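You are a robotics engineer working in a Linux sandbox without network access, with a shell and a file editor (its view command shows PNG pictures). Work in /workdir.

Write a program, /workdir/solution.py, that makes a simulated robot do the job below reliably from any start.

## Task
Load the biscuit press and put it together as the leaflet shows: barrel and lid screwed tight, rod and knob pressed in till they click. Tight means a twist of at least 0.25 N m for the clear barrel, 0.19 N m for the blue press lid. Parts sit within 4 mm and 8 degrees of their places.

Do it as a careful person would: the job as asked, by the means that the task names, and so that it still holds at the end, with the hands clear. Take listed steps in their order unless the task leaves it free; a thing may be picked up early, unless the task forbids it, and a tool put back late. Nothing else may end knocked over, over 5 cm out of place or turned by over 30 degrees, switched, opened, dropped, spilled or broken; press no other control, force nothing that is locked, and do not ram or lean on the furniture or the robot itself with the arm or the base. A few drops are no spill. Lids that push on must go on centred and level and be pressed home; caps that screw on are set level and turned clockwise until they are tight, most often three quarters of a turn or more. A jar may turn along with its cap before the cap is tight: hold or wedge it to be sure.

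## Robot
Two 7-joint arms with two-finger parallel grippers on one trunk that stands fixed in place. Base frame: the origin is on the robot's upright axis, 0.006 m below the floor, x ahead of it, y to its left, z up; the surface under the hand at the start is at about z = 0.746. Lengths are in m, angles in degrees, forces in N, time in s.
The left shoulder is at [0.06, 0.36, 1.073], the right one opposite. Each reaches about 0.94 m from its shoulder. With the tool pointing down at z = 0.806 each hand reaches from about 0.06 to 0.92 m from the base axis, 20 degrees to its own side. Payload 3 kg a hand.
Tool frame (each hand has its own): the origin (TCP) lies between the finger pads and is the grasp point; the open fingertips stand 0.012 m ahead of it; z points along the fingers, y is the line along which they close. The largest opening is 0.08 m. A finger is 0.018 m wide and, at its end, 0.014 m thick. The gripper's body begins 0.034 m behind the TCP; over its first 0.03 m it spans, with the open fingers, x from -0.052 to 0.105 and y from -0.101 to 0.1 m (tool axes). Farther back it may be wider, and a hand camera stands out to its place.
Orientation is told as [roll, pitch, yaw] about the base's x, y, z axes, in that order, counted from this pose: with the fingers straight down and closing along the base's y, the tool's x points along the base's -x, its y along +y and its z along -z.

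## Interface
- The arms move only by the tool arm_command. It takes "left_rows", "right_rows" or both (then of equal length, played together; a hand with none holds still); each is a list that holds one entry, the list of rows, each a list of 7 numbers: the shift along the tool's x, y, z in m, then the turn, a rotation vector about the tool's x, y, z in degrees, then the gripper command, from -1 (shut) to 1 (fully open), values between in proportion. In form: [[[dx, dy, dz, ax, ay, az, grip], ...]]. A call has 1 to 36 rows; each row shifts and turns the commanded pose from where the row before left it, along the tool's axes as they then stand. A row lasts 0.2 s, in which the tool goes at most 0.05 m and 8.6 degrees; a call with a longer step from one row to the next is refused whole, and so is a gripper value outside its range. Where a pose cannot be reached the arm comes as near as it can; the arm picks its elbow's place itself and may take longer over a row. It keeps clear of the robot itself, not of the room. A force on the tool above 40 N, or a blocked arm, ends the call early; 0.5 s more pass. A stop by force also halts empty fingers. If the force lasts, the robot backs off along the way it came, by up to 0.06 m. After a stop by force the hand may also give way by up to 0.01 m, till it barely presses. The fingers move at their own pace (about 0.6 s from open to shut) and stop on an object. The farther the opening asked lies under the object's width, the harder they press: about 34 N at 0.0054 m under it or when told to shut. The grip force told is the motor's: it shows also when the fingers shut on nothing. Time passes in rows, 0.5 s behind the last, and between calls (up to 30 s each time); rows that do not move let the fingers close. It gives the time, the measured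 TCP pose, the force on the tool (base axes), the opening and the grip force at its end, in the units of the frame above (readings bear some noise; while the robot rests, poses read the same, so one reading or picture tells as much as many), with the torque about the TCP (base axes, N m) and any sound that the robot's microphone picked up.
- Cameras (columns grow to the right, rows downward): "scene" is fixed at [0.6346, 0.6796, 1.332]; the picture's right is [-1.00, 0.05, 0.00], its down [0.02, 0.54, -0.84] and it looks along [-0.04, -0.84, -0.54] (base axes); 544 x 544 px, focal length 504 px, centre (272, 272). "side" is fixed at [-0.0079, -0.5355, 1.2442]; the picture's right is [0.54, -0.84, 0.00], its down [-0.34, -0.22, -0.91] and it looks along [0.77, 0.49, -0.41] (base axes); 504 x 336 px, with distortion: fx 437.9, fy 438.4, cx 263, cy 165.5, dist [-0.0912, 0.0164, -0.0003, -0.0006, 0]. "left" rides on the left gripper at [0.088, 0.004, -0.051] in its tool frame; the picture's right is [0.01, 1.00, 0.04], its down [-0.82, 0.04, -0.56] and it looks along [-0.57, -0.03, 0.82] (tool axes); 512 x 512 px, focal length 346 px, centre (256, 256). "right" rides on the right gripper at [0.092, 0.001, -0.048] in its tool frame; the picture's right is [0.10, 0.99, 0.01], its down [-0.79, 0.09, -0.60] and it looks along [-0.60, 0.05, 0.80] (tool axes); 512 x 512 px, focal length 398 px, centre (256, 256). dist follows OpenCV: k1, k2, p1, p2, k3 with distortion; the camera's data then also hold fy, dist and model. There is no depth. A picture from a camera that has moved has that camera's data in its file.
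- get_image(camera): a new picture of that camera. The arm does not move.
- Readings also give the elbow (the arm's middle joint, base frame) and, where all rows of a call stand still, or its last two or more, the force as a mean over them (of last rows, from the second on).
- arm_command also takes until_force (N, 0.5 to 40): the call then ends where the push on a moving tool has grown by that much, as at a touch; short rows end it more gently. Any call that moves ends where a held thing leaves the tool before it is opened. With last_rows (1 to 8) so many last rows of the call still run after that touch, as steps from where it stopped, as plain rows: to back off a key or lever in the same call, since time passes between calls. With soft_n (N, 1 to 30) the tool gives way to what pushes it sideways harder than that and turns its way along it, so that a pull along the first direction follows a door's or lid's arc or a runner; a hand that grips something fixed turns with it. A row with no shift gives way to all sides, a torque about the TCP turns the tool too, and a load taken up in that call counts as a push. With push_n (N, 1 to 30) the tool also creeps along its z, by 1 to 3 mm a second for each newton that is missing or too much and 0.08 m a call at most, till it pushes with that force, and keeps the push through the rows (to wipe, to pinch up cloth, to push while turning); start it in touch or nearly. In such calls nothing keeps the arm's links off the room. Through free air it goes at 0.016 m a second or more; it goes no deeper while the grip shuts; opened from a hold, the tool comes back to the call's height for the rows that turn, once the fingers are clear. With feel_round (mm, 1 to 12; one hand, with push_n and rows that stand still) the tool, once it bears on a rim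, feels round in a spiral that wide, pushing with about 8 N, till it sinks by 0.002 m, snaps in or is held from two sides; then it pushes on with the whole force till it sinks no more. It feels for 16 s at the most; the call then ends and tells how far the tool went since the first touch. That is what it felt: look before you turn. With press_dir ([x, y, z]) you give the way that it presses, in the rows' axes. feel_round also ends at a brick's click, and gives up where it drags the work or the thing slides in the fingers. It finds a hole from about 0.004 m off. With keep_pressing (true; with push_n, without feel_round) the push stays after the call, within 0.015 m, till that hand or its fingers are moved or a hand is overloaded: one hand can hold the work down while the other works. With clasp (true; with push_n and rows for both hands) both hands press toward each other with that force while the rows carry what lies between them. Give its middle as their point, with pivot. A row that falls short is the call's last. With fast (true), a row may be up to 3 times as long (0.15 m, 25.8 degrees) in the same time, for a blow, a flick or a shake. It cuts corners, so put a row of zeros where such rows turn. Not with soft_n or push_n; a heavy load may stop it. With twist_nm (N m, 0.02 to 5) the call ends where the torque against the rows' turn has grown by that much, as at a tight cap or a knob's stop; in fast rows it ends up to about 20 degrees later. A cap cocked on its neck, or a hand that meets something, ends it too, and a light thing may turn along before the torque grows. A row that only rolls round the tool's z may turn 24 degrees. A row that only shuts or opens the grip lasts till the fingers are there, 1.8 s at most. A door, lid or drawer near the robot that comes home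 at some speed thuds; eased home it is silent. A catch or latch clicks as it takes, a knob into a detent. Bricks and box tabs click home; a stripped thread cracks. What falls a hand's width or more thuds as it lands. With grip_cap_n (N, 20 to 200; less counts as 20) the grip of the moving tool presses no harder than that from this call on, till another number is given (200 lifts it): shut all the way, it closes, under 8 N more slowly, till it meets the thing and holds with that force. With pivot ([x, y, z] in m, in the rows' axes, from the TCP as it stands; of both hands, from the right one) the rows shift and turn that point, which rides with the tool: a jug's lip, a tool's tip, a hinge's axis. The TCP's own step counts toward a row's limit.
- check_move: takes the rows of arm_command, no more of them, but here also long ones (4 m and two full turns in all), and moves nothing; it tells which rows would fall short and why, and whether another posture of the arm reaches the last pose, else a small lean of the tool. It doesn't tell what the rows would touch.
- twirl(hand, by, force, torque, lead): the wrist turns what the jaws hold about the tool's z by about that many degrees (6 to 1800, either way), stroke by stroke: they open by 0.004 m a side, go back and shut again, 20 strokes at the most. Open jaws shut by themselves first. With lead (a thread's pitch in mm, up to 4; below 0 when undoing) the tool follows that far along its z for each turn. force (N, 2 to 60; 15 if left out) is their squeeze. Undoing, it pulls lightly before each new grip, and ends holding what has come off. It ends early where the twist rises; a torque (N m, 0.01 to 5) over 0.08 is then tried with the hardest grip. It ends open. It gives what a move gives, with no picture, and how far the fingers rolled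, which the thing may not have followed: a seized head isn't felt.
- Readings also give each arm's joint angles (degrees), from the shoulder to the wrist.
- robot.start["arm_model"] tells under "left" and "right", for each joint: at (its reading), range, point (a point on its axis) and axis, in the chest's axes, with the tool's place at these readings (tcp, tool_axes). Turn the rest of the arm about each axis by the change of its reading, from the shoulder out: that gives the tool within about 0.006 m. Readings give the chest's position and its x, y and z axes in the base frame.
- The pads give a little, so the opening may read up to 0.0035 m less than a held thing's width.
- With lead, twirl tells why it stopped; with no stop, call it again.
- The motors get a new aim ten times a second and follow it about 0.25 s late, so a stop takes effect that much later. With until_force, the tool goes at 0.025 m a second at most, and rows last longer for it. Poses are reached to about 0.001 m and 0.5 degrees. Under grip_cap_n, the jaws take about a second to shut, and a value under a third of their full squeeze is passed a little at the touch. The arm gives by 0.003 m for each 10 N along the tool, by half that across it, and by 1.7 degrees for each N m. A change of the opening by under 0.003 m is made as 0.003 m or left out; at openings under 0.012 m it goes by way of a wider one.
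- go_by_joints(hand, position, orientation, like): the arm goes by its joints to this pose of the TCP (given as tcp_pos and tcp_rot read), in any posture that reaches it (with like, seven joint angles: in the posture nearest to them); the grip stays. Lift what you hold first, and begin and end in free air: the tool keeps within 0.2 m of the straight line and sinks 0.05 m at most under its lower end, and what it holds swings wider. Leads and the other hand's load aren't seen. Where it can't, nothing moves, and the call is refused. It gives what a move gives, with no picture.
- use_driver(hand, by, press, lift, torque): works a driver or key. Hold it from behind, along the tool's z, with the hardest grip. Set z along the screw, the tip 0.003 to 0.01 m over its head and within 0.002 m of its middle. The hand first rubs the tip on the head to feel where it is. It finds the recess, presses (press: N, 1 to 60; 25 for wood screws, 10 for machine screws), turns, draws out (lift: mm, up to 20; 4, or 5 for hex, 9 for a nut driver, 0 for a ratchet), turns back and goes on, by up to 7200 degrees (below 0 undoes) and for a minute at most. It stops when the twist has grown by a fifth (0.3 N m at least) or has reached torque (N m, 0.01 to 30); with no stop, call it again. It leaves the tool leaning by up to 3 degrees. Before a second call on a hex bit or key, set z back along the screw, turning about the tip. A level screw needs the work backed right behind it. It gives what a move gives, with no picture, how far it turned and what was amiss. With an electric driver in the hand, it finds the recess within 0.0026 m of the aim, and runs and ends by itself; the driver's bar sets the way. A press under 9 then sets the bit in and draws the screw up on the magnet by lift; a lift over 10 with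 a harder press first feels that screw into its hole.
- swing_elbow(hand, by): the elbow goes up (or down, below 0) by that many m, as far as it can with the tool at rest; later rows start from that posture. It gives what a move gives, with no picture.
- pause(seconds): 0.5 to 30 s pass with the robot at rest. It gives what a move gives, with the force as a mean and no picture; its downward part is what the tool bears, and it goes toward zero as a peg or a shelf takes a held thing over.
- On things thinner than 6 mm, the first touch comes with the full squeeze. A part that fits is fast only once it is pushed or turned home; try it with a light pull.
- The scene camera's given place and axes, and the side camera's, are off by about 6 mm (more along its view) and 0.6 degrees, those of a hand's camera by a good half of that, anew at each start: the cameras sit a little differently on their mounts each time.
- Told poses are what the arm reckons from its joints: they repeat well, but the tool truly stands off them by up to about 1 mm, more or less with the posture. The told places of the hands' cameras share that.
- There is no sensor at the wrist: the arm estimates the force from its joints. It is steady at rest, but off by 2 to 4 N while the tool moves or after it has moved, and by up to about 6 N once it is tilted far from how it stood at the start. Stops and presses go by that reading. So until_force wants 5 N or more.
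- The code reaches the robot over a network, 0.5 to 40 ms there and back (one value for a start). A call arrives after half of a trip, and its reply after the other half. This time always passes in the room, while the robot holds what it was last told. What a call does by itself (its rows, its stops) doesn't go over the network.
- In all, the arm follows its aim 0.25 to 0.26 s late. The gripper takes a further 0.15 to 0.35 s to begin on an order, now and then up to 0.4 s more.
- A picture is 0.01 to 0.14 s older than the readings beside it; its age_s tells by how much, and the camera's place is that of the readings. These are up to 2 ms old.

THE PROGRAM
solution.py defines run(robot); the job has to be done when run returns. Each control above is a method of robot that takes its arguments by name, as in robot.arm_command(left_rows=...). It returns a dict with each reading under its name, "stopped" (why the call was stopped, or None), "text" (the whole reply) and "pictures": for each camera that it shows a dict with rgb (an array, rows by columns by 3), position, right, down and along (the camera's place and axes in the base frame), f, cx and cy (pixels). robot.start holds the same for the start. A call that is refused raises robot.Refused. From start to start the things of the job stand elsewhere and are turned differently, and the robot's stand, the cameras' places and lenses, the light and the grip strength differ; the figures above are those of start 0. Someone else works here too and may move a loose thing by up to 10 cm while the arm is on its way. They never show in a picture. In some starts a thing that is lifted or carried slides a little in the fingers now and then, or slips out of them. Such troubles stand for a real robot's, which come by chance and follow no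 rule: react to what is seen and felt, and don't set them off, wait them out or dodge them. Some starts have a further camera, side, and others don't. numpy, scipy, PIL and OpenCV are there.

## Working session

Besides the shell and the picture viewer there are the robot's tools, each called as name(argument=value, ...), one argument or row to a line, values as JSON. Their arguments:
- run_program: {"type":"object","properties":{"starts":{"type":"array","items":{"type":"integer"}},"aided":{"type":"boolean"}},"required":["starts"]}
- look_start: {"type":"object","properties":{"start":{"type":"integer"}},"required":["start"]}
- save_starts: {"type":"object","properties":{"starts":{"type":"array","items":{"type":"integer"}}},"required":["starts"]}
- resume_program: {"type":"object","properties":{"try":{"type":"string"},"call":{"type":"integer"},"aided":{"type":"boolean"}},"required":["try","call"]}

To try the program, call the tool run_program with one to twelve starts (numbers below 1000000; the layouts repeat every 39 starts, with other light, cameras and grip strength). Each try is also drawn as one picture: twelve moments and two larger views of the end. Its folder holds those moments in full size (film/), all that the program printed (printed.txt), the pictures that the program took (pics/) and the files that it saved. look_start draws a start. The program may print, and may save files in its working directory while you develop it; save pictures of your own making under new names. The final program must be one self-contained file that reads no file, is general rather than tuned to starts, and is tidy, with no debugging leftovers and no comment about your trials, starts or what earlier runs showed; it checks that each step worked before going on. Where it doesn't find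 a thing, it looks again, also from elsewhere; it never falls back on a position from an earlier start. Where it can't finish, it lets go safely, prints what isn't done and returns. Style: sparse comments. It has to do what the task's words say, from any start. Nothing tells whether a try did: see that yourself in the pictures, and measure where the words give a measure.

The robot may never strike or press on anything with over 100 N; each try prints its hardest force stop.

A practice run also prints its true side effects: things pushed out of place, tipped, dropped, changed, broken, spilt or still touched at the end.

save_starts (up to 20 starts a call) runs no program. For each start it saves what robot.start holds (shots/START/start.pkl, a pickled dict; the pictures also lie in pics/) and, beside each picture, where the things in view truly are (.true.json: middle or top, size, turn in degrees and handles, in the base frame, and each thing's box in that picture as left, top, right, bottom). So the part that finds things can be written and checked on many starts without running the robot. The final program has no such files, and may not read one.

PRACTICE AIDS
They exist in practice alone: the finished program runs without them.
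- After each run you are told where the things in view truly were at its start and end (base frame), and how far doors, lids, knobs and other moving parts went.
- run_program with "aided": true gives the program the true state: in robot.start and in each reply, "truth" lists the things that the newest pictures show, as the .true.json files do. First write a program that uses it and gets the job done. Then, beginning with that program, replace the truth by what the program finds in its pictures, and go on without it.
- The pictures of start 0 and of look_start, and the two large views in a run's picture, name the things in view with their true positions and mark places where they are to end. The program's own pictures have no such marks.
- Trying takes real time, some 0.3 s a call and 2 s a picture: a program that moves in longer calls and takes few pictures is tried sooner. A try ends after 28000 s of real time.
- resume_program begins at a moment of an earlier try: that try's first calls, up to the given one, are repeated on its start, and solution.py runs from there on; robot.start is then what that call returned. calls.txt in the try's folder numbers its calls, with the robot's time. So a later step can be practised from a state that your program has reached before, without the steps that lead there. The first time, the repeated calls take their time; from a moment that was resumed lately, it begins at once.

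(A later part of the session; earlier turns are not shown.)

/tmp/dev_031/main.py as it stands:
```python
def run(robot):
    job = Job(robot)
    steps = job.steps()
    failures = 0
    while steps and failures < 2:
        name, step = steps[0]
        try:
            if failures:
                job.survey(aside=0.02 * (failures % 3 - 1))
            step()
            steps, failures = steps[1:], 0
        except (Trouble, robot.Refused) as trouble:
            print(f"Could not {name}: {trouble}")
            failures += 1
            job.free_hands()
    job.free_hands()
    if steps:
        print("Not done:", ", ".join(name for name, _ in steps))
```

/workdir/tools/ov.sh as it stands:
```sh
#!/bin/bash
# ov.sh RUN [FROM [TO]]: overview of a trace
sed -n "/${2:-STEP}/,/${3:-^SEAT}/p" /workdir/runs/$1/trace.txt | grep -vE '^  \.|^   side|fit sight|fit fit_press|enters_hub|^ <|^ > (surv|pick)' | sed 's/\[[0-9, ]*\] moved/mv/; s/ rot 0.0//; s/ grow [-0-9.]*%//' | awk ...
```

resume_program(
  try="053_start163",
  call=533,
  aided=true,
)

```text
start 163: the program ran to its end; ended at 682 s after 34 calls; force stops 0; side effects: pr lid is still touched; picture: runs/054_start163/film.png
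truly, at the start (base frame, m): press foot middle [0.523, -0.253, 0.744], turned 25.0 degrees; star disc middle [0.655, 0.01, 0.764], turned -131.0 degrees; chilled dough log middle [0.74, 0.125, 0.772], turned -38.0 degrees; white piston middle [0.791, -0.181, 0.745], turned -24.0 degrees; red dosing collar middle [0.626, -0.344, 0.74], turned -168.0 degrees; black cross handle middle [0.603, -0.157, 0.739], turned -135.0 degrees; clear barrel middle [0.789, -0.041, 0.756], turned 118.0 degrees; piston rod middle [0.615, -0.058, 0.782], turned 46.0 degrees; blue press lid middle [0.688, -0.24, 0.744], turned -121.0 degrees; blue end knob middle [0.604, -0.404, 0.741], turned 34.0 degrees; biscuit chimney middle [0.674, 0.306, 0.749], turned -121.0 degrees; biscuit fence middle [0.795, 0.184, 0.755], turned -69.0 degrees; parts holder middle [0.637, -0.023, 0.747], turned -122.0 degrees; biscuit fence middle [0.761, 0.275, 0.755], turned -69.0 degrees; red lollipop middle [0.857, 0.187, 0.769], turned -69.0 degrees; biscuit rack middle [0.805, 0.24, 0.739], turned -69.0 degrees
truly, at the end (base frame, m): press foot middle [0.48, 0.0, 0.744], turned 25.0 degrees; star disc middle [0.48, 0.001, 0.745], turned 139.0 degrees; chilled dough log middle [0.74, 0.125, 0.772], turned -38.0 degrees; white piston middle [0.791, -0.181, 0.745], turned -24.0 degrees; red dosing collar middle [0.626, -0.344, 0.74], turned -168.0 degrees; black cross handle middle [0.603, -0.157, 0.739], turned -135.0 degrees; clear barrel middle [0.431, 0.089, 0.782], turned 4.0 degrees; piston rod middle [0.615, -0.058, 0.782], turned 46.0 degrees; blue press lid middle [0.609, -0.251, 0.998], turned -139.0 degrees; blue end knob middle [0.604, -0.404, 0.741], turned 34.0 degrees; parts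 holder middle [0.636, -0.022, 0.747], turned -121.0 degrees; press leaflet middle [0.968, -0.169, 0.871], turned -99.0 degrees; biscuit chimney middle [0.674, 0.306, 0.749], turned -121.0 degrees
CRASH
```

```bash
cd /workdir; grep -E "unwind|go_by" runs/054_start163/trace.txt | sed 's/Tz [-0-9. ]*//; s/right hand out of reach, approached as f//; s/(1 is at the shoulder)//' | cut -c1-170 | awk 'NR<4||NR%4==0||/go_by/'; tools/ov.sh 054_start163 "." | cut -c1-130 | head -20
```

```text
  . 537 unwind/trim r 1 658 [634.5 -249.6 807.3] [-8 12 172] F [-1 1 -2] w 57.5 34.2 !! {'': 'row 1 (row 1: joint 5, 6 at its end ; short by 0.021 m and 1.0 degrees)'} [-
  . 538 unwind/trim r 1 659 [632.8 -249.4 816.9] [-8 13 172] F [-1 0 -1] w 57.5 33.6 !! {'': 'row 1 (row 1: joint 5, 6 at its end ; short by 0.03 m and 0.0 degrees)'} [-1
  . 539 unwind/trim r 1 660 [631.8 -249.7 827.6] [-8 14 172] F [-0 -1 -2] w 57.5 34.3 !! {'': 'row 1 (row 1: joint 5, 6 at its end ; short by 0.03 m and 0.0 degrees)'} [-
  . 540 unwind/trim r 1 660 [631.1 -249.3 836.4] [-8 14 172] F [-1 -1 -1] w 57.5 34.0 !! {'': 'row 1 (row 1: joint 5, 6 at its end ; short by 0.031 m and 0.0 degrees)'} [
  . 544 unwind/trim r 1 663 [626.1 -251.2 872.9] [-9 16 171] F [0 -1 -1] w 57.5 33.6 !! {'': 'row 1 (row 1: joint 5, 6 at its end ; short by 0.031 m and 1.0 degrees)'} [-
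  . 548 unwind/trim r 1 667 [621.4 -251.4 908.5] [-9 18 171] F [-1 -2 -1] w 57.5 33.6 !! {'': 'row 1 (row 1: joint 5, 6 at its end ; short by 0.031 m and 1.0 degrees)'} [
  . 552 unwind/trim r 1 670 [616.5 -252.4 943.2] [-10 20 171] F [1 -2 -2] w 57.5 34.1 !! {'': 'row 1 (row 1: joint 5, 6 at its end ; short by 0.031 m and 1.0 degrees)'} [
  . 556 unwind/trim r 1 674 [610.7 -252.3 987.6] [-12 23 170] F [-1 0 -2] w 57.5 34.1 !! {'': 'row 1 (row 1: joint 5, 6 at its end ; short by 0.021 m and 2.0 degrees)'} [
  . 560 unwind/trim r 1 677 [610.1 -252.7 999.0] [-12 24 170] F [-2 -1 -2] w 57.5 33.8 !! {'': 'row 1 (row 1: joint 5, 6 at its end ; short by 0.039 m and 0.0 degrees)'} 
  . 564 unwind/trim r 1 680 [609.0 -252.4 1003.0] [-12 25 170] F [-1 -1 -2] w 57.5 33.5 !! {'': 'row 1 (row 1: joint 5, 6 at its end ; short by 0.039 m and 0.0 degrees)'}
  . go_by_joints {'hand': 'right', 'position': [0.4270220348925305, -0.4284, 1.0945506910504457], 'orientation': [0.0, 20.202922640112995, 0.0], 'like': [-4.9947918963819
    self.unwind(arm)
    self.rig.reply = self.rig.robot.go_by_joints(hand=self.side, position=goal[:3, 3].tolist(), orientation=angles.tolist(),
  File "solution.py", line 1955, in go_by_joints
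    def go_by_joints(s, **a): N[0] += 1; say('  . go_by_joints', a); return s.take(s.r.go_by_joints(**a))
 > set_down 536 right
CRASH Traceback (most recent call last):
  File "solution.py", line 2042, in run
    _run(Spy(robot))
    ~~~~^^^^^^^^^^^^
  File "solution.py", line 1924, in run
    steps = job.steps()
  File "solution.py", line 2036, in steps
    if 'recover' in open('/workdir/resume.txt').read(): s.free_hands(); s.survey()
                                                        ~~~~~~~~~~~~^^
  File "solution.py", line 1888, in free_hands
    self.set_down(arm)
    ~~~~~~~~~~~~~^^^^^
  File "solution.py", line 1994, in w
    try: return f(s, *a, **k)
                ~^^^^^^^^^^^^
  File "solution.py", line 1435, in set_down
    tool = self.plan.go(options, arm.width + 0.014)[1][1]
           ~~~~~~~~~~~~^^^^^^^^^^^^^^^^^^^^^^^^^^^^
  File "solution.py", line 1037, in go
```

```bash
cd /workdir && wc -l dev/*.py && tail -30 runs/054_start163/trace.txt | cut -c1-400
```

```text
    25 dev/base0.py
    46 dev/base1.py
   269 dev/core.py
   108 dev/dbg.py
    24 dev/dbg_old.py
   153 dev/find.py
    18 dev/main.py
   149 dev/parts.py
   158 dev/plan.py
   255 dev/scene.py
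   797 dev/task.py
   140 dev/view.py
  2142 total
                ~^^^^^^^^^^^^
  File "solution.py", line 1435, in set_down
    tool = self.plan.go(options, arm.width + 0.014)[1][1]
           ~~~~~~~~~~~~^^^^^^^^^^^^^^^^^^^^^^^^^^^^
  File "solution.py", line 1037, in go
    self.travel(arm, poses[0], None if arm.load else width)
    ~~~~~~~~~~~^^^^^^^^^^^^^^^^^^^^^^^^^^^^^^^^^^^^^^^^^^^^
  File "solution.py", line 1064, in travel
    self.unwind(arm)
    ~~~~~~~~~~~^^^^^
  File "solution.py", line 1094, in unwind
    arm.swing_to(self.station(arm, *PARKING))
    ~~~~~~~~~~~~^^^^^^^^^^^^^^^^^^^^^^^^^^^^^
  File "solution.py", line 223, in swing_to
    self.rig.reply = self.rig.robot.go_by_joints(hand=self.side, position=goal[:3, 3].tolist(), orientation=angles.tolist(),
                     ~~~~~~~~~~~~~~~~~~~~~~~~~~~^^^^^^^^^^^^^^^^^^^^^^^^^^^^^^^^^^^^^^^^^^^^^^^^^^^^^^^^^^^^^^^^^^^^^^^^^^^^
                                                 like=self.chain.solve(goal)[0][0].tolist())
                                                 ^^^^^^^^^^^^^^^^^^^^^^^^^^^^^^^^^^^^^^^^^^^
  File "solution.py", line 1955, in go_by_joints
    def go_by_joints(s, **a): N[0] += 1; say('  . go_by_joints', a); return s.take(s.r.go_by_joints(**a))
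                                                                                   ~~~~~~~~~~~~~~~~^^^^^
           ~~~~~~~~~~~~^^
Refused: it found no way there; nothing moved

END t 682 k 1.0333 table 0.7310 cpu 1
SEAT foot [0 0 0] disc [0 1 0]
```

```bash
cd /workdir && cat dev/core.py dev/plan.py dev/main.py
```

```text
"""Loads and assembles the biscuit press with two arms, guided by the hand cameras."""
import collections
import contextlib
import functools
import itertools

import cv2
import numpy as np
from scipy import ndimage
from scipy.spatial import cKDTree
from scipy.spatial.transform import Rotation

X, Y, Z = np.eye(3)
OPEN = 0.08
TABLE = 0.746


class Trouble(Exception):
    """A step did not work out."""


class Cramped(Trouble):
    """The hand has no room or no reach for a move."""


class Slipped(Trouble):
    """A part has left the fingers."""


# Poses are 4 x 4 matrices in the base frame; angles are in degrees.

def unit(v):
    return v / np.maximum(np.linalg.norm(v, axis=-1, keepdims=True), 1e-12)


def shift(v):
    pose = np.eye(4)
    pose[:3, 3] = v
    return pose


def turn(vector, about=(0, 0, 0)):
    pose = np.eye(4)
    pose[:3, :3] = cv2.Rodrigues(np.radians(np.array(vector, float)))[0]
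    pose[:3, 3] = about - pose[:3, :3] @ about
    return pose


def apply(pose, points):
    return points @ pose[:3, :3].T + pose[:3, 3]


def between(a, b):
    """Shift and rotation vector that lead from pose a to pose b, in a's axes."""
    step = np.linalg.solve(a, b)
    return step[:3, 3], Rotation.from_matrix(step[:3, :3]).as_rotvec(degrees=True)


def tool_pose(point, yaw=0, tilt=0):
    """Fingers down and closing level. A positive tilt raises the camera's side."""
    return shift(point) @ turn(Z * yaw) @ turn(Y * (180 + tilt))


def raised(pose, height):
    return shift(Z * height) @ pose


def backed(tool, length):
    return tool @ shift(-Z * length)


def heading(vector):
    return np.degrees(np.arctan2(vector[1], vector[0]))


def subdivide(start, goals, step, swing):
    path = []
    for goal in goals:
        travel = goal[:3, 3] - start[:3, 3]
        spin = between(start, goal)[1]
        count = int(max(np.linalg.norm(travel) / step, np.linalg.norm(spin) / swing) - 1e-6) + 1
        path += [shift(travel * i / count) @ start @ turn(spin * i / count) for i in range(1, count + 1)]
        start = goal
    return path


class Chain:
    """Kinematics of one arm, for many postures at once."""

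    REST = np.array([0, 0, 0, 120, 0, 60, -45.0])

    def __init__(self, model, start):
        chest = shift(start["chest position"])
        chest[:3, :3] = np.transpose(start["chest axes"])
        tool = shift(model["tcp"])
        tool[:3, :3] = np.transpose(model["tool_axes"])
        self.tool = chest @ tool
        self.points = apply(chest, np.array(model["point"]))
        self.axes = unit(np.array(model["axis"]) @ chest[:3, :3].T)
        self.at = np.array(model["at"])
        self.low, self.high = np.transpose(model["range"]) + [[8], [-8]]
        self.low[3], self.low[4], self.high[4] = 42, -125, 125  # elbow not quite stretched, wrist not flipped

    def forward(self, joints):
        pose = np.tile(np.eye(4), (len(joints), 1, 1))
        points, axes = [], []
        for point, axis, angle in zip(self.points, self.axes, np.radians(joints - self.at).T):
            points.append(pose[:, :3, :3] @ point + pose[:, :3, 3])
            axes.append(pose[:, :3, :3] @ axis)
            link = np.tile(np.eye(4), (len(joints), 1, 1))
            link[:, :3, :3] = Rotation.from_rotvec(angle[:, None] * axis).as_matrix()
            link[:, :3, 3] = point - link[:, :3, :3] @ point
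            pose = pose @ link
        return pose @ self.tool, np.stack(points, 1), np.stack(axes, 1)

    def solve(self, goals, rounds=36):
        """Joint angles for each goal, and by how much they miss it."""
        goals = np.reshape(goals, (-1, 4, 4))
        joints = np.tile(self.REST, (len(goals), 1))
        for i in range(rounds):
            tool, points, axes = self.forward(joints)
            spin = Rotation.from_matrix(goals[:, :3, :3] @ tool[:, :3, :3].transpose(0, 2, 1)).as_rotvec()
            error = np.hstack([goals[:, :3, 3] - tool[:, :3, 3], 0.2 * spin])
            rates = np.concatenate([np.cross(axes, tool[:, None, :3, 3] - points), 0.2 * axes], 2)
            jacobian = rates.transpose(0, 2, 1)
            relax = np.radians(self.REST - joints)[..., None] * (0.15 if i < rounds - 6 else 0)
            relax[:, 6] = 0
            step = relax + rates @ np.linalg.solve(jacobian @ rates + 2e-4 * np.eye(6),
                                                   error[..., None] - jacobian @ relax)
            step = np.degrees(step[..., 0])
            joints += step / np.maximum(1, np.abs(step).max(1, keepdims=True) / 20)
            joints[:, :6] = np.clip(joints[:, :6], self.low[:6], self.high[:6])
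        joints[:, 6] = (joints[:, 6] - self.REST[6] + 180) % 360 - 180 + self.REST[6]
        overwound = np.abs(joints[:, 6] - joints[:, 6].clip(self.low[6], self.high[6]))
        return joints, np.linalg.norm(error, axis=1) + 0.0012 * overwound


class Arm:
    def __init__(self, rig, side):
        self.rig, self.side = rig, side
        self.sign = 1 if side == "left" else -1
        self.chain = Chain(rig.reply["arm_model"][side], rig.reply)
        self.aim = self.pose
        self.opening = OPEN
        self.load = {}  # held parts, with their poses in the tool frame
        picture = rig.reply["pictures"][side]
        self.eye = apply(np.linalg.inv(self.pose), np.array(picture["position"]))
        along = picture["along"] @ self.pose[:3, :3]
        self.pitch = np.degrees(np.arctan2(-along[0], along[2]))
        self.mount_error, self.mount_slack = np.zeros(6), (0.003, 0.35)

    def reading(self, name):
        return np.array(self.rig.reply[f"{self.side}_{name}"])

    @property
    def pose(self):
        roll, pitch, yaw = self.reading("tcp_rot")
        return shift(self.reading("tcp_pos")) @ turn(Z * yaw) @ turn(Y * pitch) @ turn(X * roll) @ turn(Y * 180)

    @property
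    def width(self):
        return float(self.reading("gripper_width"))

    @property
    def other(self):
        return next(arm for arm in self.rig.arms if arm is not self)

    def squeeze(self):
        """The grip force, read a few times over, as a light one flickers."""
        forces = []
        for _ in range(3):
            self.play([self.aim] * 2)
            forces.append(self.reading("finger_force"))
        return np.median(forces)

    def gripping(self):
        return self.squeeze() > 0.4 and self.width > 0.002

    def check_load(self):
        if self.load and not self.gripping():
            raise Slipped(f"the {list(self.load)[-1].name} slipped out of the fingers")

    def play(self, poses, **options):
        grip = float(min(1, 2 * self.opening / OPEN - 1))
        rows = [[*np.concatenate(between(a, b)).tolist(), grip] for a, b in zip([self.aim, *poses], poses)]
        self.aim = poses[-1]
        return self.rig.command(**{f"{self.side}_rows": [rows]}, **options)

    def follow(self, path, **options):
        """Plays one row per pose; returns False if the arm stopped early."""
        alarms = 0
        while path:
            piece, path = path[:36], path[36:]
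            if self.play(piece, **options):
                continue
            alarms += 1  # a light grip on a soft part gives false ones
            if "left the tool" not in str(self.rig.reply["stopped"]) or alarms > 12:
                return False
            self.check_load()
            left = [np.linalg.norm(np.hstack(between(self.aim, pose)) * np.repeat([300, 1], 3)) for pose in piece]
            path = subdivide(self.aim, piece[np.argmin(left):], 0.045, 8.5) + path
        return True

    def move(self, *goals, step=0.045, swing=8.4, **options):
        return self.follow(subdivide(self.aim, goals, step, swing), **options)

    def nudge(self, vector, **options):
        return self.move(shift(vector) @ self.aim, **options)

    def trim(self, goal, **options):
        """Moves by what the readings show to be left, which takes out the arm's lag."""
        self.aim = self.pose
        return self.move(goal, **options)

    def align(self, goal):
        for _ in range(6):
            if np.linalg.norm((self.pose - goal)[:2, 3]) > 0.00035:
                self.trim(goal)

    def swing_to(self, goal):
        """Goes by the joints, into the usual posture."""
        angles = Rotation.from_matrix((goal @ turn(Y * 180))[:3, :3]).as_euler("xyz", degrees=True)
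        self.rig.reply = self.rig.robot.go_by_joints(hand=self.side, position=goal[:3, 3].tolist(), orientation=angles.tolist(),
                                                     like=self.chain.solve(goal)[0][0].tolist())
        self.aim = self.pose

    def lower(self, goal):
        """Goes gently down to the goal; returns False if the tool comes to bear on something first."""
        while not self.trim(goal, step=0.002, until_force=5) and self.pose[2, 3] > goal[2, 3] + 0.0015:
            level = self.pose[2, 3]
            self.nudge(-Z * 0.003, step=0.001)  # the force reading alone gives false alarms
            if level - self.pose[2, 3] < 0.0013:
                self.nudge(Z * 0.003)
                return False
        return True

    def feel_in(self):
        """Presses down and circles until the held part sinks onto the one below."""
        self.follow([self.aim] * 10, push_n=8, feel_round=5, press_dir=(-self.pose[2, :3]).tolist())
        self.aim = self.pose

    def jaws(self, opening):
        self.opening = min(opening, OPEN)
        return self.follow([self.aim])

    def view(self):
        self.follow([self.aim])  # a picture is older than its pose, so the arm has to be at rest
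        picture = self.rig.robot.get_image(camera=self.side)["pictures"][self.side]
        return View(picture, self.pose, self.width, self.mount_error)


class Rig:
    def __init__(self, robot):
        self.robot, self.reply = robot, robot.start
        self.clicks = 0
        self.arms = [Arm(self, "left"), Arm(self, "right")]

    def command(self, **arguments):
        self.reply = self.robot.arm_command(**arguments)
        self.clicks += any(word in str(self.reply.get("heard")) for word in ("snap", "click"))
        cut = self.reply["stopped"] or any("out of reach" in key for key in self.reply)
        for arm in self.arms:
            for part, grip in arm.load.items():
                part.pose = arm.pose @ grip
            if cut:
                arm.aim = arm.pose
        return not cut


# Opposite corners of boxes round the hand (tool frame) and round its camera (from the lens).
BODY = np.array([[[-21, -104, -100], [21, 104, -34]], [[-53, -16, -80], [0, 16, -43]], [[0, -12, -102], [90, 12, -62]],
                 [[-25, -100, -145], [25, 100, -100]], [[-50, -50, -290], [50, 50, -97]]]) / 1000
CAMERA = np.array([[[-15, -17, -35], [5, 17, 6]], [[5, -17, -35], [22, 17, -4]]]) / 1000
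AMPLE = 0.025
PARKING = 0.36, 0.43, 12


def body_boxes(arm):
    return np.concatenate([BODY, CAMERA + arm.eye])


def hand_points(arm):
    grids = [np.meshgrid(*[np.linspace(a, b, int((b - a) / 0.02) + 2) for a, b in zip(low, high)])
             for low, high in np.concatenate([finger_boxes(arm.width), body_boxes(arm)])]
    return apply(arm.pose, np.concatenate([np.stack(grid, -1).reshape(-1, 3) for grid in grids]))


def lowest(boxes, tool):
    return (boxes * tool[2, :3]).min(1).sum(1).min() + tool[2, 3]


class Planner:
    """Picks poses and paths that the arms reach and that keep them off the things on the table."""

    def __init__(self, scene):
        self.scene = scene

    def room(self, arm, tools, width, skip=(), alone=False, stretch=0.0006):
        """The clearance at each tool pose, up to AMPLE; negative where it collides or is out of reach, and the postures."""
        tools = np.reshape(tools, (-1, 4, 4))
        joints, miss = arm.chain.solve(tools)
        points = np.concatenate([self.scene.obstacles([*skip, *arm.load]), hand_points(arm.other)[:0 if alone else None]])
        boxes = np.concatenate([finger_boxes(width), body_boxes(arm)])
        spare = np.where(np.arange(len(boxes)) < 4, 0.0015, 0.005)
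        middles, halves = boxes.mean(1), np.diff(boxes, axis=1)[:, 0] / 2
        links = arm.chain.forward(joints)[1]
        forearm = np.linspace(links[:, 5], links[:, 3], 8)
        result = cKDTree(points).query(forearm, distance_upper_bound=0.1)[0].min(0) - 0.07
        result = np.where(miss < stretch, np.minimum(result, AMPLE), -1)
        for part, grip in arm.load.items():
            result = np.minimum(result, (part.surface(grip) @ tools[:, 2, :3].T).min(0) + tools[:, 2, 3] - self.scene.level + 0.004)
        for i in np.flatnonzero(result > 0):
            local = (points - tools[i, :3, 3]) @ tools[i, :3, :3]
            local = local[(np.abs(local - [0.03, 0, -0.1]) < [0.115, 0.13, 0.22]).all(1)]
            gaps = np.linalg.norm((np.abs(local[:, None] - middles) - halves).clip(0), axis=2) - spare
            result[i] = min(gaps.min(initial=result[i]), lowest(body_boxes(arm), tools[i]) - self.scene.level - 0.004,
                            *[part.gaps(local, grip).min(initial=1) for part, grip in arm.load.items()])
        return result, joints

    def rank(self, options, width, skip=(), alone=False):
        """The feasible options (cost, arm, poses), best first, weighing cost against clearance and against turning the hand."""
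        ranked = []
        for arm in {option[1] for option in options}:
            own = [option for option in options if option[1] is arm]
            rooms, joints = self.room(arm, [poses for _, _, poses in own], width, skip, alone)
            strains = (np.abs(joints[:, 4:] - [0, 95, -45]) - [45, 75, 125]).clip(0) @ [0.3, 1.5, 0.5]
            for (cost, _, poses), room, strain in zip(own, rooms.reshape(len(own), -1).min(1), strains.reshape(len(own), -1).max(1)):
                if room > 0:
                    turning = np.linalg.norm(between(arm.pose, poses[0])[1])
                    crossing = max(0, -arm.sign * poses[0][1, 3])
                    ranked.append((cost + strain + 0.3 / (room + 0.003) + 0.03 * turning + 100 * crossing, arm, poses))
        if not ranked:
            raise Cramped("there is no room for the hand")
        return [option[1:] for option in sorted(ranked, key=lambda option: option[0])]

    def go(self, options, width, skip=(), alone=False):
        """Travels to the first pose of the best option that there is a way to; empty fingers take that width."""
        for arm, poses in self.rank(options, width, skip, alone)[:12]:
            with contextlib.suppress(Cramped):
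                self.travel(arm, poses[0], None if arm.load else width)
                return arm, poses
        raise Cramped("there is no free way for the hand")

    def route(self, arm, goal, height, straight, inward):
        """A path by way of that height, maybe drawing in first. The hand turns as its joints would, so it never winds up."""
        start = arm.pose
        ends = [raised(pose, max(0, height - pose[2, 3])) for pose in (start, goal)]
        outward = [(pose[:3, 3] - arm.chain.points[1]) * [1, 1, 0] for pose in ends]
        drawn = [shift(-unit(way) * np.clip(np.linalg.norm(way) - 0.55, 0, inward)) @ pose for way, pose in zip(outward, ends)]
        joints, miss = arm.chain.solve(drawn + ends)
        reached = np.where((miss < 0.002)[:, None, None], drawn + ends, arm.chain.forward(joints)[0])
        count = 7 if np.linalg.norm(between(start, goal)[1]) > 15 else 2
        stops = arm.chain.forward(np.linspace(*joints[:2], count))[0]
        stops[[0, -1]] = reached[:2]
        if straight:
            stops[:, :3, 3] = np.linspace(stops[0, :3, 3], stops[-1, :3, 3], count)
        first = [reached[2], reached[2]] if height > start[2, 3] else []
        last = [reached[3], reached[3]] if height > goal[2, 3] else []
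        stops = stops if inward else stops[1:-1]
        return subdivide(start, [*first, *stops, *last, goal], 0.02 if arm.load else 0.04, 8.4)

    def travel(self, arm, goal, opening=None):
        """Moves through free air, as low as is safe."""
        if opening is not None:
            arm.opening = min(opening, OPEN)
        if abs(arm.reading("joint angles")[4]) > 150:
            self.unwind(arm)
        way = goal[:3, 3] - arm.pose[:3, 3]
        if arm.load and way[2] > 0.04 and np.hypot(*way[:2]) > 0.16:  # a load is carried low and lifted late
            with contextlib.suppress(Cramped):
                self.travel(arm, shift(-0.12 * unit(way * [1, 1, 0]) + Z * (0.005 - way[2])) @ goal)
        width = max(arm.width, arm.opening)
        best = (-1, None)
        low, top = sorted((arm.pose[2, 3], goal[2, 3]))
        heights = [0, *np.arange(low + 0.06, top - 0.03, 0.07)[:2], *(top + np.array([0, 0.04, 0.09, 0.15, 0.22, 0.3]))]
        for straight, inward, height in itertools.product((True, False), (0, 0.15), heights):
            path = self.route(arm, goal, height, straight, inward)
            rooms = self.room(arm, [arm.pose, *subdivide(arm.pose, path, 0.014, 8.5)], width, stretch=0.008)[0]
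            wanted = min(0.024 if arm.load else 0.015, 0.8 * rooms[0], 0.8 * rooms[-1])
            first = np.argmax(rooms > 0)
            best = max(best, (rooms[min(first, 3):].min(), path), key=lambda item: item[0])
            if best[0] >= max(wanted, 1e-6 if rooms[0] > 0 else 0.005):
                break
        if best[0] <= 0:
            if self.sidestep(arm, width):
                return self.travel(arm, goal)
            raise Cramped("there is no free way for the hand")
        arm.aim = arm.pose
        if not arm.follow(best[1]):
            raise (Trouble if "force" in str(arm.rig.reply["stopped"]) else Cramped)(f"the {arm.side} arm stopped on its way")

    def unwind(self, arm):
        """Rights a wrist that has flipped over, high above the table."""
        for _ in range(30):
            if arm.pose[2, 3] < TABLE + 0.33:
                arm.trim(raised(arm.pose, 0.04))
        arm.swing_to(self.station(arm, *PARKING))

    def sidestep(self, arm, width):
        """Gets the hand out from under what keeps it from rising; returns whether it did."""
        ways = np.vstack([np.zeros(3), 0.04 * circle(np.arange(0, 360, 30))])
        paths = [[shift(way * min(1, i / 4) + Z * 0.01 * max(0, i - 4)) @ arm.pose for i in range(1, 20)] for way in ways]
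        rooms = self.room(arm, paths, width, stretch=0.008)[0].reshape(len(ways), -1).min(1)
        return rooms[0] < 0.002 and rooms.max() > 0.005 and arm.trim(shift(ways[rooms.argmax()]) @ arm.pose, step=0.01)

    def station(self, arm, x, y, lean):
        """The tool pose that puts the camera high over a place on the arm's side, leaning ahead."""
        tool = tool_pose((0, 0, 0), 0, arm.pitch - lean)
        return shift([x, y * arm.sign, TABLE + 0.425] - tool[:3, :3] @ arm.eye) @ tool

    def watch(self, arm, point, bearing):
        """Puts the camera where it sees the point from the side, from about that bearing."""
        things = self.scene.obstacles([*self.scene.press, *arm.other.load])
        options = []
        for swing, reach, slope in itertools.product(range(-24, 25, 12), (0.215, 0.245, 0.28, 0.32), (13, 20, 26, 33)):
            eye = point + reach * (circle(bearing + swing) + Z * np.tan(np.radians(slope)))
            tool = tool_pose((0, 0, 0), bearing + swing + 180, slope + arm.pitch - 85)
            hidden = distance(np.linspace(point, eye, 20)[6:], things).min() < 0.025
            options.append((abs(swing) + 300 * reach + 2 * abs(slope - 26) + 60 * hidden, arm, [shift(eye - tool[:3, :3] @ arm.eye) @ tool]))
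        self.go(options, OPEN)

    def park(self, arm):
        goal = self.station(arm, *PARKING)
        if np.linalg.norm(between(arm.pose, goal)[0]) > 0.03:
            self.travel(arm, goal)


def run(robot):
    job = Job(robot)
    steps = job.steps()
    failures = 0
    while steps and failures < 6:
        name, step = steps[0]
        try:
            if failures:
                job.survey(aside=0.02 * (failures % 3 - 1))
            step()
            steps, failures = steps[1:], 0
        except (Trouble, robot.Refused) as trouble:
            print(f"Could not {name}: {trouble}")
            failures += 1
            job.free_hands()
    job.free_hands()
    if steps:
        print("Not done:", ", ".join(name for name, _ in steps))
```

```bash
cd /workdir && sed -n 1,400p dev/task.py
```

```text
# In nominal mm: the width at which a part is gripped; how far below its top the pads' middle goes when it stands and
# when it lies; the part that it enters or goes over; the part that bears it, and how far its bottom ends above that
# one's; and how much higher it stands before it is screwed or pressed home.
Fitting = collections.namedtuple("Fitting", "width depth depth_lying mate base seat proud")
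FITTINGS = {
    "foot": Fitting(57.5, 10, 9, None, None, 0, 0),
    "disc": Fitting(46.5, 2, 1.5, "foot", "foot", 12, 0),
    "barrel": Fitting(47, 13, 18, "foot", "foot", 15, 6),
    "dough": Fitting(38.5, 26, 32, "barrel", "foot", 15, 0),
    "piston": Fitting(20, 1.5, 3, "barrel", "foot", 95, 0),
    "rod": Fitting(8, 15, 42, "piston", "piston", 12, 1.3),
    "lid": Fitting(56.5, 8, 9, "rod", "foot", 105, 6.5),
    "collar": Fitting(23, 0.5, 5, "rod", "foot", 131, 0),
    "handle": Fitting(22, 4, 5, "rod", "rod", 66, 0),
    "knob": Fitting(23, 4, 5, "rod", "rod", 83, 1),
}
# How a part may be taken: the hand's tilts, how far askew to the part it comes, and its yaws if the part is round.
Approach = collections.namedtuple("Approach", "tilts skew yaws", defaults=(0, range(-180, 180, 15)))
THREADED = "barrel", "lid"
TILTS = 0, 10, -10, 20, -20, 30, -28, 40
SKEWS = 0, 20, 35, 45, 54
SIDEWAYS = 90, 80, 100, 70, 110, 60, 120
YAWS = range(-180, 180, 15)
BEARINGS = np.array([35, 72, 110])
BARREL_HOLD = (100, 90, 110, 120), (88, 83)
LID_YAWS, LID_TILT = (68, 80, 56, 92), 43
PITCH = 0.003
TIGHT = 0.55


def top_of(part):
    if part.pose[2, 2] > 0.7:
        return apply(part.pose, Z * part.length / 2)
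    return part.centre + Z * (part.surface()[:, 2].max() - part.centre[2])


def pads_at(point, yaw, tilt):
    return backed(tool_pose(point, yaw, tilt), 0.0035)


class Job:
    def __init__(self, robot):
        Part.scale = 1.0
        self.rig = Rig(robot)
        self.arms = self.rig.arms
        self.scene = Scene()
        self.plan = Planner(self.scene)
        self.parts, self.press = self.scene.parts, self.scene.press

    # Looking

    def survey(self, aside=0.0):
        stations = []
        for arm in self.arms:
            self.plan.park(arm.other)
            for x, y, lean in ((0.45, 0.36, 52), (0.6, 0.38, 22), (0.6, 0.13, 22), (0.45, 0.1, 52), (0.38, 0.13, 12), (0.38, 0.38, 12)):
                tool = self.plan.station(arm, x + aside, y + aside, lean)
                views = []
                with contextlib.suppress(Cramped):
                    for step in (-X, 0 * X, Y * arm.sign):
                        self.plan.travel(arm, shift(step * 0.045) @ tool, OPEN)
                        views.append(arm.view())
                    stations.append((views[1], views[0], views[2]))
        self.plan.park(arm)
        self.scene.read(stations)

    def view(self, arm):
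        view = arm.view()
        for low, high in finger_boxes(arm.other.width):
            box = apply(arm.other.pose, corners(low - 0.001, high + 0.001))
            if ((box - view.position) @ view.axes[2]).min() > 0.02:
                view.blank(box)
        return view

    def circle_round(self, arm, part, tool, near=0.05):
        """Two pictures down the tool's axis, rolled against each other, so that the camera's errors cancel."""
        aimed = shift(top_of(part) - tool[:3, 3]) @ tool
        options = [(400 * extra + 0.5 * (90 - abs(roll)), arm,
                    [backed(aimed, near + extra) @ turn(Z * angle) for angle in np.linspace(roll, 0, 7)])
                   for extra in (0, 0.025, 0.055, 0.1, 0.16) for roll in (90, -90, 60, -60, 35, -35)]
        poses = self.plan.go(options, OPEN)[1]
        first = self.view(arm)
        if not arm.move(poses[-1], swing=15):
            raise Trouble(f"the {arm.side} arm stopped on its way")
        return [first, self.view(arm)]

    def locate(self, arm, part, tool):
        views = self.circle_round(arm, part, tool)
        result = fit([part], views, [0.01, 0.01, 0.0007, 0, 0, 5 * part.directed, 0.01], arm.mount_slack, roam=0.012)
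        if part.name == "disc" and result.score < 0.72:  # after a fall it may lean on its stand, or lie beside it
            part.pose = leaning(part, views, (result.motion @ part.pose)[:3, 3], (0, 10, 20, 30), 0.006)
            result = fit([part], views, [0.003, 0.003, 0.003, 4, 4, 0, 0], arm.mount_slack, roam=0)
        if result.score < 0.3 or result.worst < 0.2:
            self.scene.mistakes[part].append(part.centre)
            raise Trouble(f"the {part.name} is not where it was seen")
        part.pose = result.motion @ part.pose

    def fit_press(self, views, freedom, **options):
        result = fit(self.scene.marks(), views, freedom, cover=self.press, **options)
        if result.score < 0.2:
            raise Trouble("the press is not where it was")
        return result.motion

    def locate_press(self, arm, views):
        motion = self.fit_press(views, [0.01, 0.01, 0, 0, 0, 0, 0], slack=arm.mount_slack, roam=0.012)
        for part in self.press:
            part.pose = motion @ part.pose

    def astray(self, view, reach):
        """How far off its reckoned place, sideways and upward, the view shows the press."""
        axes = turn(Z * heading(self.press[0].centre - view.position))[:3, :3]
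        return self.fit_press([view], [0, reach, reach, 0, 0, 0, 0], axes=axes, roam=reach)[:3, 3]

    def side_view(self, view):
        """Shifts the view into line with the press, which takes out the error of the camera's place."""
        view.displace(-self.astray(view, 0.003))
        return view

    def side_views(self, watcher, point):
        views = []
        for bearing in watcher.sign * BEARINGS:
            with contextlib.suppress(Cramped):
                self.plan.watch(watcher, point, bearing)
            views.append(self.view(watcher))
        self.locate_press(watcher, views)
        return [self.side_view(view) for view in views]

    def sight(self, arm, mate, views):
        """Measures how the held part really stands to its mate; it may have slid or turned in the fingers."""
        (part, grip), = arm.load.items()
        arm.check_load()
        own = arm.view()
        mate.pose = self.refined(mate, views)[0]
        found = []
        for pitch, slide in itertools.product(range(-24, 25, 4), np.arange(-1, 9) * 0.003):
            pose = raised(arm.pose @ turn(Y * pitch) @ grip, -slide)
            score, best = settle(part, views, pose, 0.0015)
            trust = (1 - 0.08 * bool(pitch) - 0.08 * bool(slide)) * (1 - 0.004 * abs(pitch))
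            found.append((trust * (score + settle(part, [own], pose, 0.0015)[0]), best))
        part.pose = max(found, key=lambda item: item[0])[1]
        result = fit([part], views, [0.002, 0.002, 0.002, 0.5, 2, 0.5, 0], axes=arm.pose[:3, :3], roam=0)
        if result.score < 0.2:
            return
        # Over a millimetre or two the reckoning is as good as the pictures, and the pads allow no more than that.
        seen = np.linalg.solve(arm.pose, result.motion @ part.pose)
        slid = seen[:3, 3] - grip[:3, 3]
        slid[1] = np.clip(slid[1], -0.0012, 0.0012)
        seen[:3, 3] = grip[:3, 3] + slid * np.interp(np.abs(slid), [0.0015, 0.003], [0.45, 1])
        arm.load = {part: seen}

    def refined(self, part, views):
        """The pose of a part of the press within its play, and how well it matches there."""
        lean = 1.5 * (part.name == "rod")
        part.pose = settle(part, views, part.pose, 0.003, self.press)[1]
        result = fit([part], views, [0.001, 0.001, 0.001, lean, lean, 10 * part.directed, 0], cover=self.press, roam=0)
        return result.motion @ part.pose, result.score

    def calibrate(self, arm):
        """Fits the camera's mount and the parts' scale to pictures of the foot from all round."""
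        foot = self.parts["foot"]
        self.plan.park(arm.other)
        views = (self.circle_round(arm, foot, tool_pose(foot.centre, 0), 0.15)
                 + self.circle_round(arm, foot, tool_pose(foot.centre, 30 * arm.sign))
                 + self.circle_round(arm, foot, tool_pose(foot.centre, -170 * arm.sign)))
        result = fit([foot], views, [0.01, 0.01, 0, 0, 0, 0, 0.01], arm.mount_slack, roam=0.012)
        if result.worst < 0.35:
            raise Trouble("the foot is not where it was put")
        foot.pose = result.motion @ foot.pose
        Part.scale *= 1 + result.growth / 2
        arm.mount_error += result.mount
        arm.mount_slack = (0.0005, 0.05)

    def feel_level(self, point, beyond):
        """The height at which shut fingertips come to rest on their way down to the point and that far beyond it."""
        options = [(0, arm, [tool_pose(point + Z * height, yaw) for height in (0.04, 0.012)]) for arm in self.arms for yaw in YAWS]
        arm, (above, tool) = self.plan.go(options, 0, self.press)
        arm.lower(raised(tool, -beyond))
        level = arm.pose[2, 3] - 0.012
        arm.trim(above)
        return level

    def touch_table(self, spot):
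        level = self.feel_level(spot + Z * self.scene.table, 0.017)
        if level < self.scene.table - 0.015:
            raise Trouble("the table is not where it was seen")
        self.scene.set_table(level)

    # Taking and putting

    def grasps(self, part, tilts, skew, yaws):
        """Costs and tool poses for taking the part as it rests. Fingers that come askew turn the part as they shut."""
        fitting = FITTINGS[part.name]
        if part.lying:
            ends = [part.pose[:3, 2], -part.pose[:3, 2]][:1 + part.reversible]
            for end, tilt, roll, off in itertools.product(ends, (45, 0, -15, -25, -30, -36), (0, 8, -8, 15, -15, 22, -22), {skew, -skew}):
                point = part.centre + end * (part.length / 2 - mm(fitting.depth_lying))
                tool = turn(end * roll, point) @ pads_at(point, heading(end) + off + 180 * (tilt <= 0), tilt)
                yield 1.5 * abs(roll) - 0.5 * abs(tilt), tool
            return
        turns = [(0, yaw) for yaw in yaws]
        if part.bar or abs(part.pose[2, 2]) < 0.995:
            along = heading(part.pose[:3, 0 if part.bar else 2])
            turns = [(off, along + off + half) for off in {skew, -skew, 11, -11} for half in (0, 180)]
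        for (off, yaw), tilt in itertools.product(turns, tilts):
            yield abs(tilt - tilts[0]) + 2 * abs(off), pads_at(top_of(part) - Z * mm(fitting.depth), yaw, tilt)

    def ground(self, part):
        return self.scene.table + mm(25.5 * bool(part.stand))

    def choose_grasp(self, part, approach, arms, decide):
        floor = self.ground(part) + 0.0015
        cosine, sine, _ = circle(approach.skew)
        span = (mm(FITTINGS[part.name].width) + 0.018 * sine) / cosine
        for margin in (0.016, 0.007) if span < OPEN - 0.005 else ():
            opening = min(OPEN, span + margin)
            options = []
            for cost, tool in self.grasps(part, *approach):
                tips = lowest(finger_boxes(opening), tool)
                poses = [raised(tool, top_of(part)[2] + 0.012 - tips), raised(tool, max(0, floor - tips))]
                options += [(cost + 2000 * max(0, floor - tips), arm, poses) for arm in arms]
            with contextlib.suppress(Cramped):
                return decide(options, opening, [part])
        raise Cramped(f"there is no room to take the {part.name}")

    def pick(self, part, approach, arms):
        arm, (_, tool) = self.choose_grasp(part, approach, arms, self.plan.rank)[0]
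        self.locate(arm, part, tool)
        arm, (above, tool) = self.choose_grasp(part, approach, [arm], self.plan.go)
        opening = arm.opening
        self.reach(arm, tool, above)
        flat = top_of(part)[2] < self.ground(part) + 0.0045
        if flat:
            arm.lower(raised(tool, -0.006))
            arm.nudge(Z * 0.0005)
        if not self.grip(arm, part, gently=flat):
            arm.jaws(opening)
            arm.move(above)
            self.scene.mistakes[part].append(part.centre)
            raise Trouble(f"the fingers missed the {part.name}")
        if part.reversible and (tool[:3, 3] - part.centre) @ part.pose[:3, 2] < 0:
            part.pose = part.pose @ turn(X * 180)
        # The pads centre the part and line it up.
        grip = np.linalg.solve(arm.pose, part.pose)
        axis = grip[:3, 2]
        grip = turn(np.degrees(np.cross(axis, unit(axis * [1, 0, 1])))) @ grip
        arm.load = {part: shift(-Y * grip[1, 3]) @ grip}
        if not arm.nudge(Z * 0.03, step=0.01):
            raise Trouble(f"the {part.name} did not come up")
        self.scene.mistakes[part].clear()
        return arm

    def reach(self, arm, goal, retreat):
        """Moves the open fingers round something, and backs out if they meet it."""
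        for _ in range(2):
            if arm.trim(goal, step=0.005, until_force=7):
                return
        arm.move(retreat)
        raise Trouble("something is in the fingers' way")

    def grip(self, arm, part, width=None, gently=False):
        width = mm(width or FITTINGS[part.name].width)
        if gently:  # shut at full speed, the fingertips would ride over a thin edge
            arm.jaws(width + 0.004)
            arm.jaws(width - 0.003)
            return arm.squeeze() > 3
        if part.name != "dough":
            arm.jaws(0)
            return abs(arm.width - width) < 0.0045
        # The dough dents, so the fingers are driven to a width rather than shut: just narrow enough to lift it.
        tool = arm.aim
        for pinch in (0.003, 0.0045, 0.006, 0.0075):
            arm.jaws(width + 0.008)
            arm.jaws(width - pinch)
            arm.follow([tool] * 8)
            arm.move(raised(tool, 0.012), step=0.004)
            held = arm.squeeze() > 1.15
            arm.move(tool, step=0.004)
            if held:
                return True
        return False

    def release(self, arm, rise=0.03):
        arm.load = {}
        arm.jaws(arm.width + 0.014)
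        arm.nudge(Z * rise, step=0.015)

    def holders(self, spot, gone):
        """The arms that have room to hold the barrel from the side at that spot, once those parts are gone."""
        point = [*spot[:2], self.scene.table + mm(90) - 0.02]
        for arm in self.arms:
            with contextlib.suppress(Cramped):
                yield self.plan.rank(self.holds(arm, point, *BARREL_HOLD), OPEN, gone, alone=True)[0][0]

    def work_spots(self, part, gone):
        spots = itertools.islice(self.scene.free_spots((0.48, 0), [part], apart=0.1), 10)
        return sorted(spots, key=lambda spot: -len([*self.holders(spot, [part, *gone])]))

    def set_down(self, arm, spots=()):
        """Puts the held part on a free spot: upright, or on its side if it is held by its lower end."""
        (part, grip), = arm.load.items()
        part.stand = 0
        rest = np.linalg.inv(grip)
        if rest[2, 2] > 0.2:
            rest = turn(unit(np.cross(Z, rest[:3, 2])) * 90) @ rest
        options = []
        for rank, spot in zip(range(5), itertools.chain(spots, self.scene.free_spots((0.5, 0.25 * arm.sign), [part]))):
            for yaw in YAWS:
                tool = self.scene.resting(part, shift(spot) @ turn(Z * yaw) @ rest @ grip) @ np.linalg.inv(grip)
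                tool = raised(tool, max(0, self.scene.table + 0.005 - lowest(body_boxes(arm), tool)))
                options.append((25 * rank, arm, [raised(tool, 0.03), tool]))
        tool = self.plan.go(options, arm.width + 0.014)[1][1]
        arm.lower(raised(tool, -0.002))
        part.pose = self.scene.resting(part, shift(part.centre - (tool @ grip)[:3, 3]) @ tool @ grip)
        self.release(arm, 0.04)

    def take(self, part, lying_too=False, arms=()):
        """Picks a part up the way its fitting needs, by way of a free spot if it lies wrong or is hard to get at."""
        cleared = [part, *self.press]
        for _ in range(7):
            self.withdraw()
            if part.pose is None:
                raise Trouble(f"the {part.name} is not to be seen")
            inverted = part.pose[2, 2] < -0.7 and not part.reversible
            if not inverted and (lying_too or not part.lying):
                with contextlib.suppress(Cramped):
                    tilts = {"barrel": (0,), "lid": (LID_TILT,)}.get(part.name, TILTS)
                    return self.pick(part, Approach(tilts), arms or self.arms)
            neighbours = [other for other in self.scene.placed() if other not in cleared and not other.stand
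                          and np.linalg.norm(other.centre - part.centre) < 0.14]
            neighbours.sort(key=lambda other: np.linalg.norm(other.centre - part.centre))
            resorts = [(one, Approach((*TILTS, 47), skew)) for one in (part, *neighbours) for skew in (SKEWS if one.directed else [0])]
            for one, approach in [(part, Approach((47, 42) if inverted else TILTS)), *resorts]:
                with contextlib.suppress(Cramped):
                    arm = self.pick(one, approach, self.arms)
                    break
            else:
                break
            cleared.append(one)
            self.set_down(arm)
        self.scene.mistakes[part].append(part.centre)
        raise Trouble(f"the {part.name} cannot be taken")

    def summit(self):
        return max(top_of(part)[2] for part in self.press)

    def seat(self, part, loose=False):
        """The height of the part's middle in the press."""
        fitting = FITTINGS[part.name]
        base = self.parts.get(fitting.base)
        bottom = base.centre[2] - base.length / 2 if base and base.name != "foot" else self.scene.table
        return bottom + mm(fitting.seat + loose * fitting.proud) + part.length / 2

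    def entry(self, arm, mate, yaw):
        """The tool pose that holds the part upright over its mate, level with the top of the press."""
        (part, grip), = arm.load.items()
        tool = np.linalg.inv(grip)
        return shift([*top_of(mate)[:2], self.summit() + part.length / 2]) @ turn(Z * (yaw + 90 - heading(tool[:3, 1]))) @ tool

    def present(self, arm, mate):
        """Holds the part over its mate and has the other hand look at both; returns the tool's yaw."""
        part, = arm.load
        # The hand keeps out of the watcher's way; the handle goes crosswise to the hand that will steady the rod.
        hand = np.concatenate([corners(*box) for box in body_boxes(arm)])
        options = []
        for yaw in YAWS:
            entry = self.entry(arm, mate, yaw)
            bulk = (hand @ entry[:3, :3].T @ circle(arm.other.sign * BEARINGS).T).max()
            options.append((500 * bulk + 5 * bool(part.bar) * abs((yaw + 90) % 180 - 90), arm, [raised(entry, 0.03)]))
        yaw = heading(self.plan.go(options, arm.width)[1][0][:3, 1]) - 90
        self.sight(arm, mate, self.side_views(arm.other, top_of(mate)))
        if part.name not in ("rod", "dough"):  # the rod is watched going in, and the dough creeps out of its light grip
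            with contextlib.suppress(Cramped):
                self.plan.park(arm.other)
        return yaw

    def add(self, name):
        part = self.parts[name]
        try:
            if part not in self.press:
                self.insert(part)
        except Slipped:
            if np.linalg.norm((part.centre - self.press[0].centre)[:2]) > 0.02:
                raise
            self.free_hands()
            self.enrol(part)  # it may have dropped into its place
        return self.check(part)

    def enrol(self, part):
        mate = self.parts[FITTINGS[part.name].mate]
        part.pose = shift([*mate.centre[:2], self.seat(part, True)]) @ turn(Z * heading(part.pose[:3, 0]))
        part.stand = 0
        self.press.append(part)

    def insert(self, part):
        mate = self.parts[FITTINGS[part.name].mate]
        arm = self.take(part, lying_too=part.name == "rod")
        self.rig.clicks = 0
        for reach in (1, 2, 3):
            entry = self.entry(arm, mate, self.present(arm, mate))
            for height in (0.008, 0.004):
```

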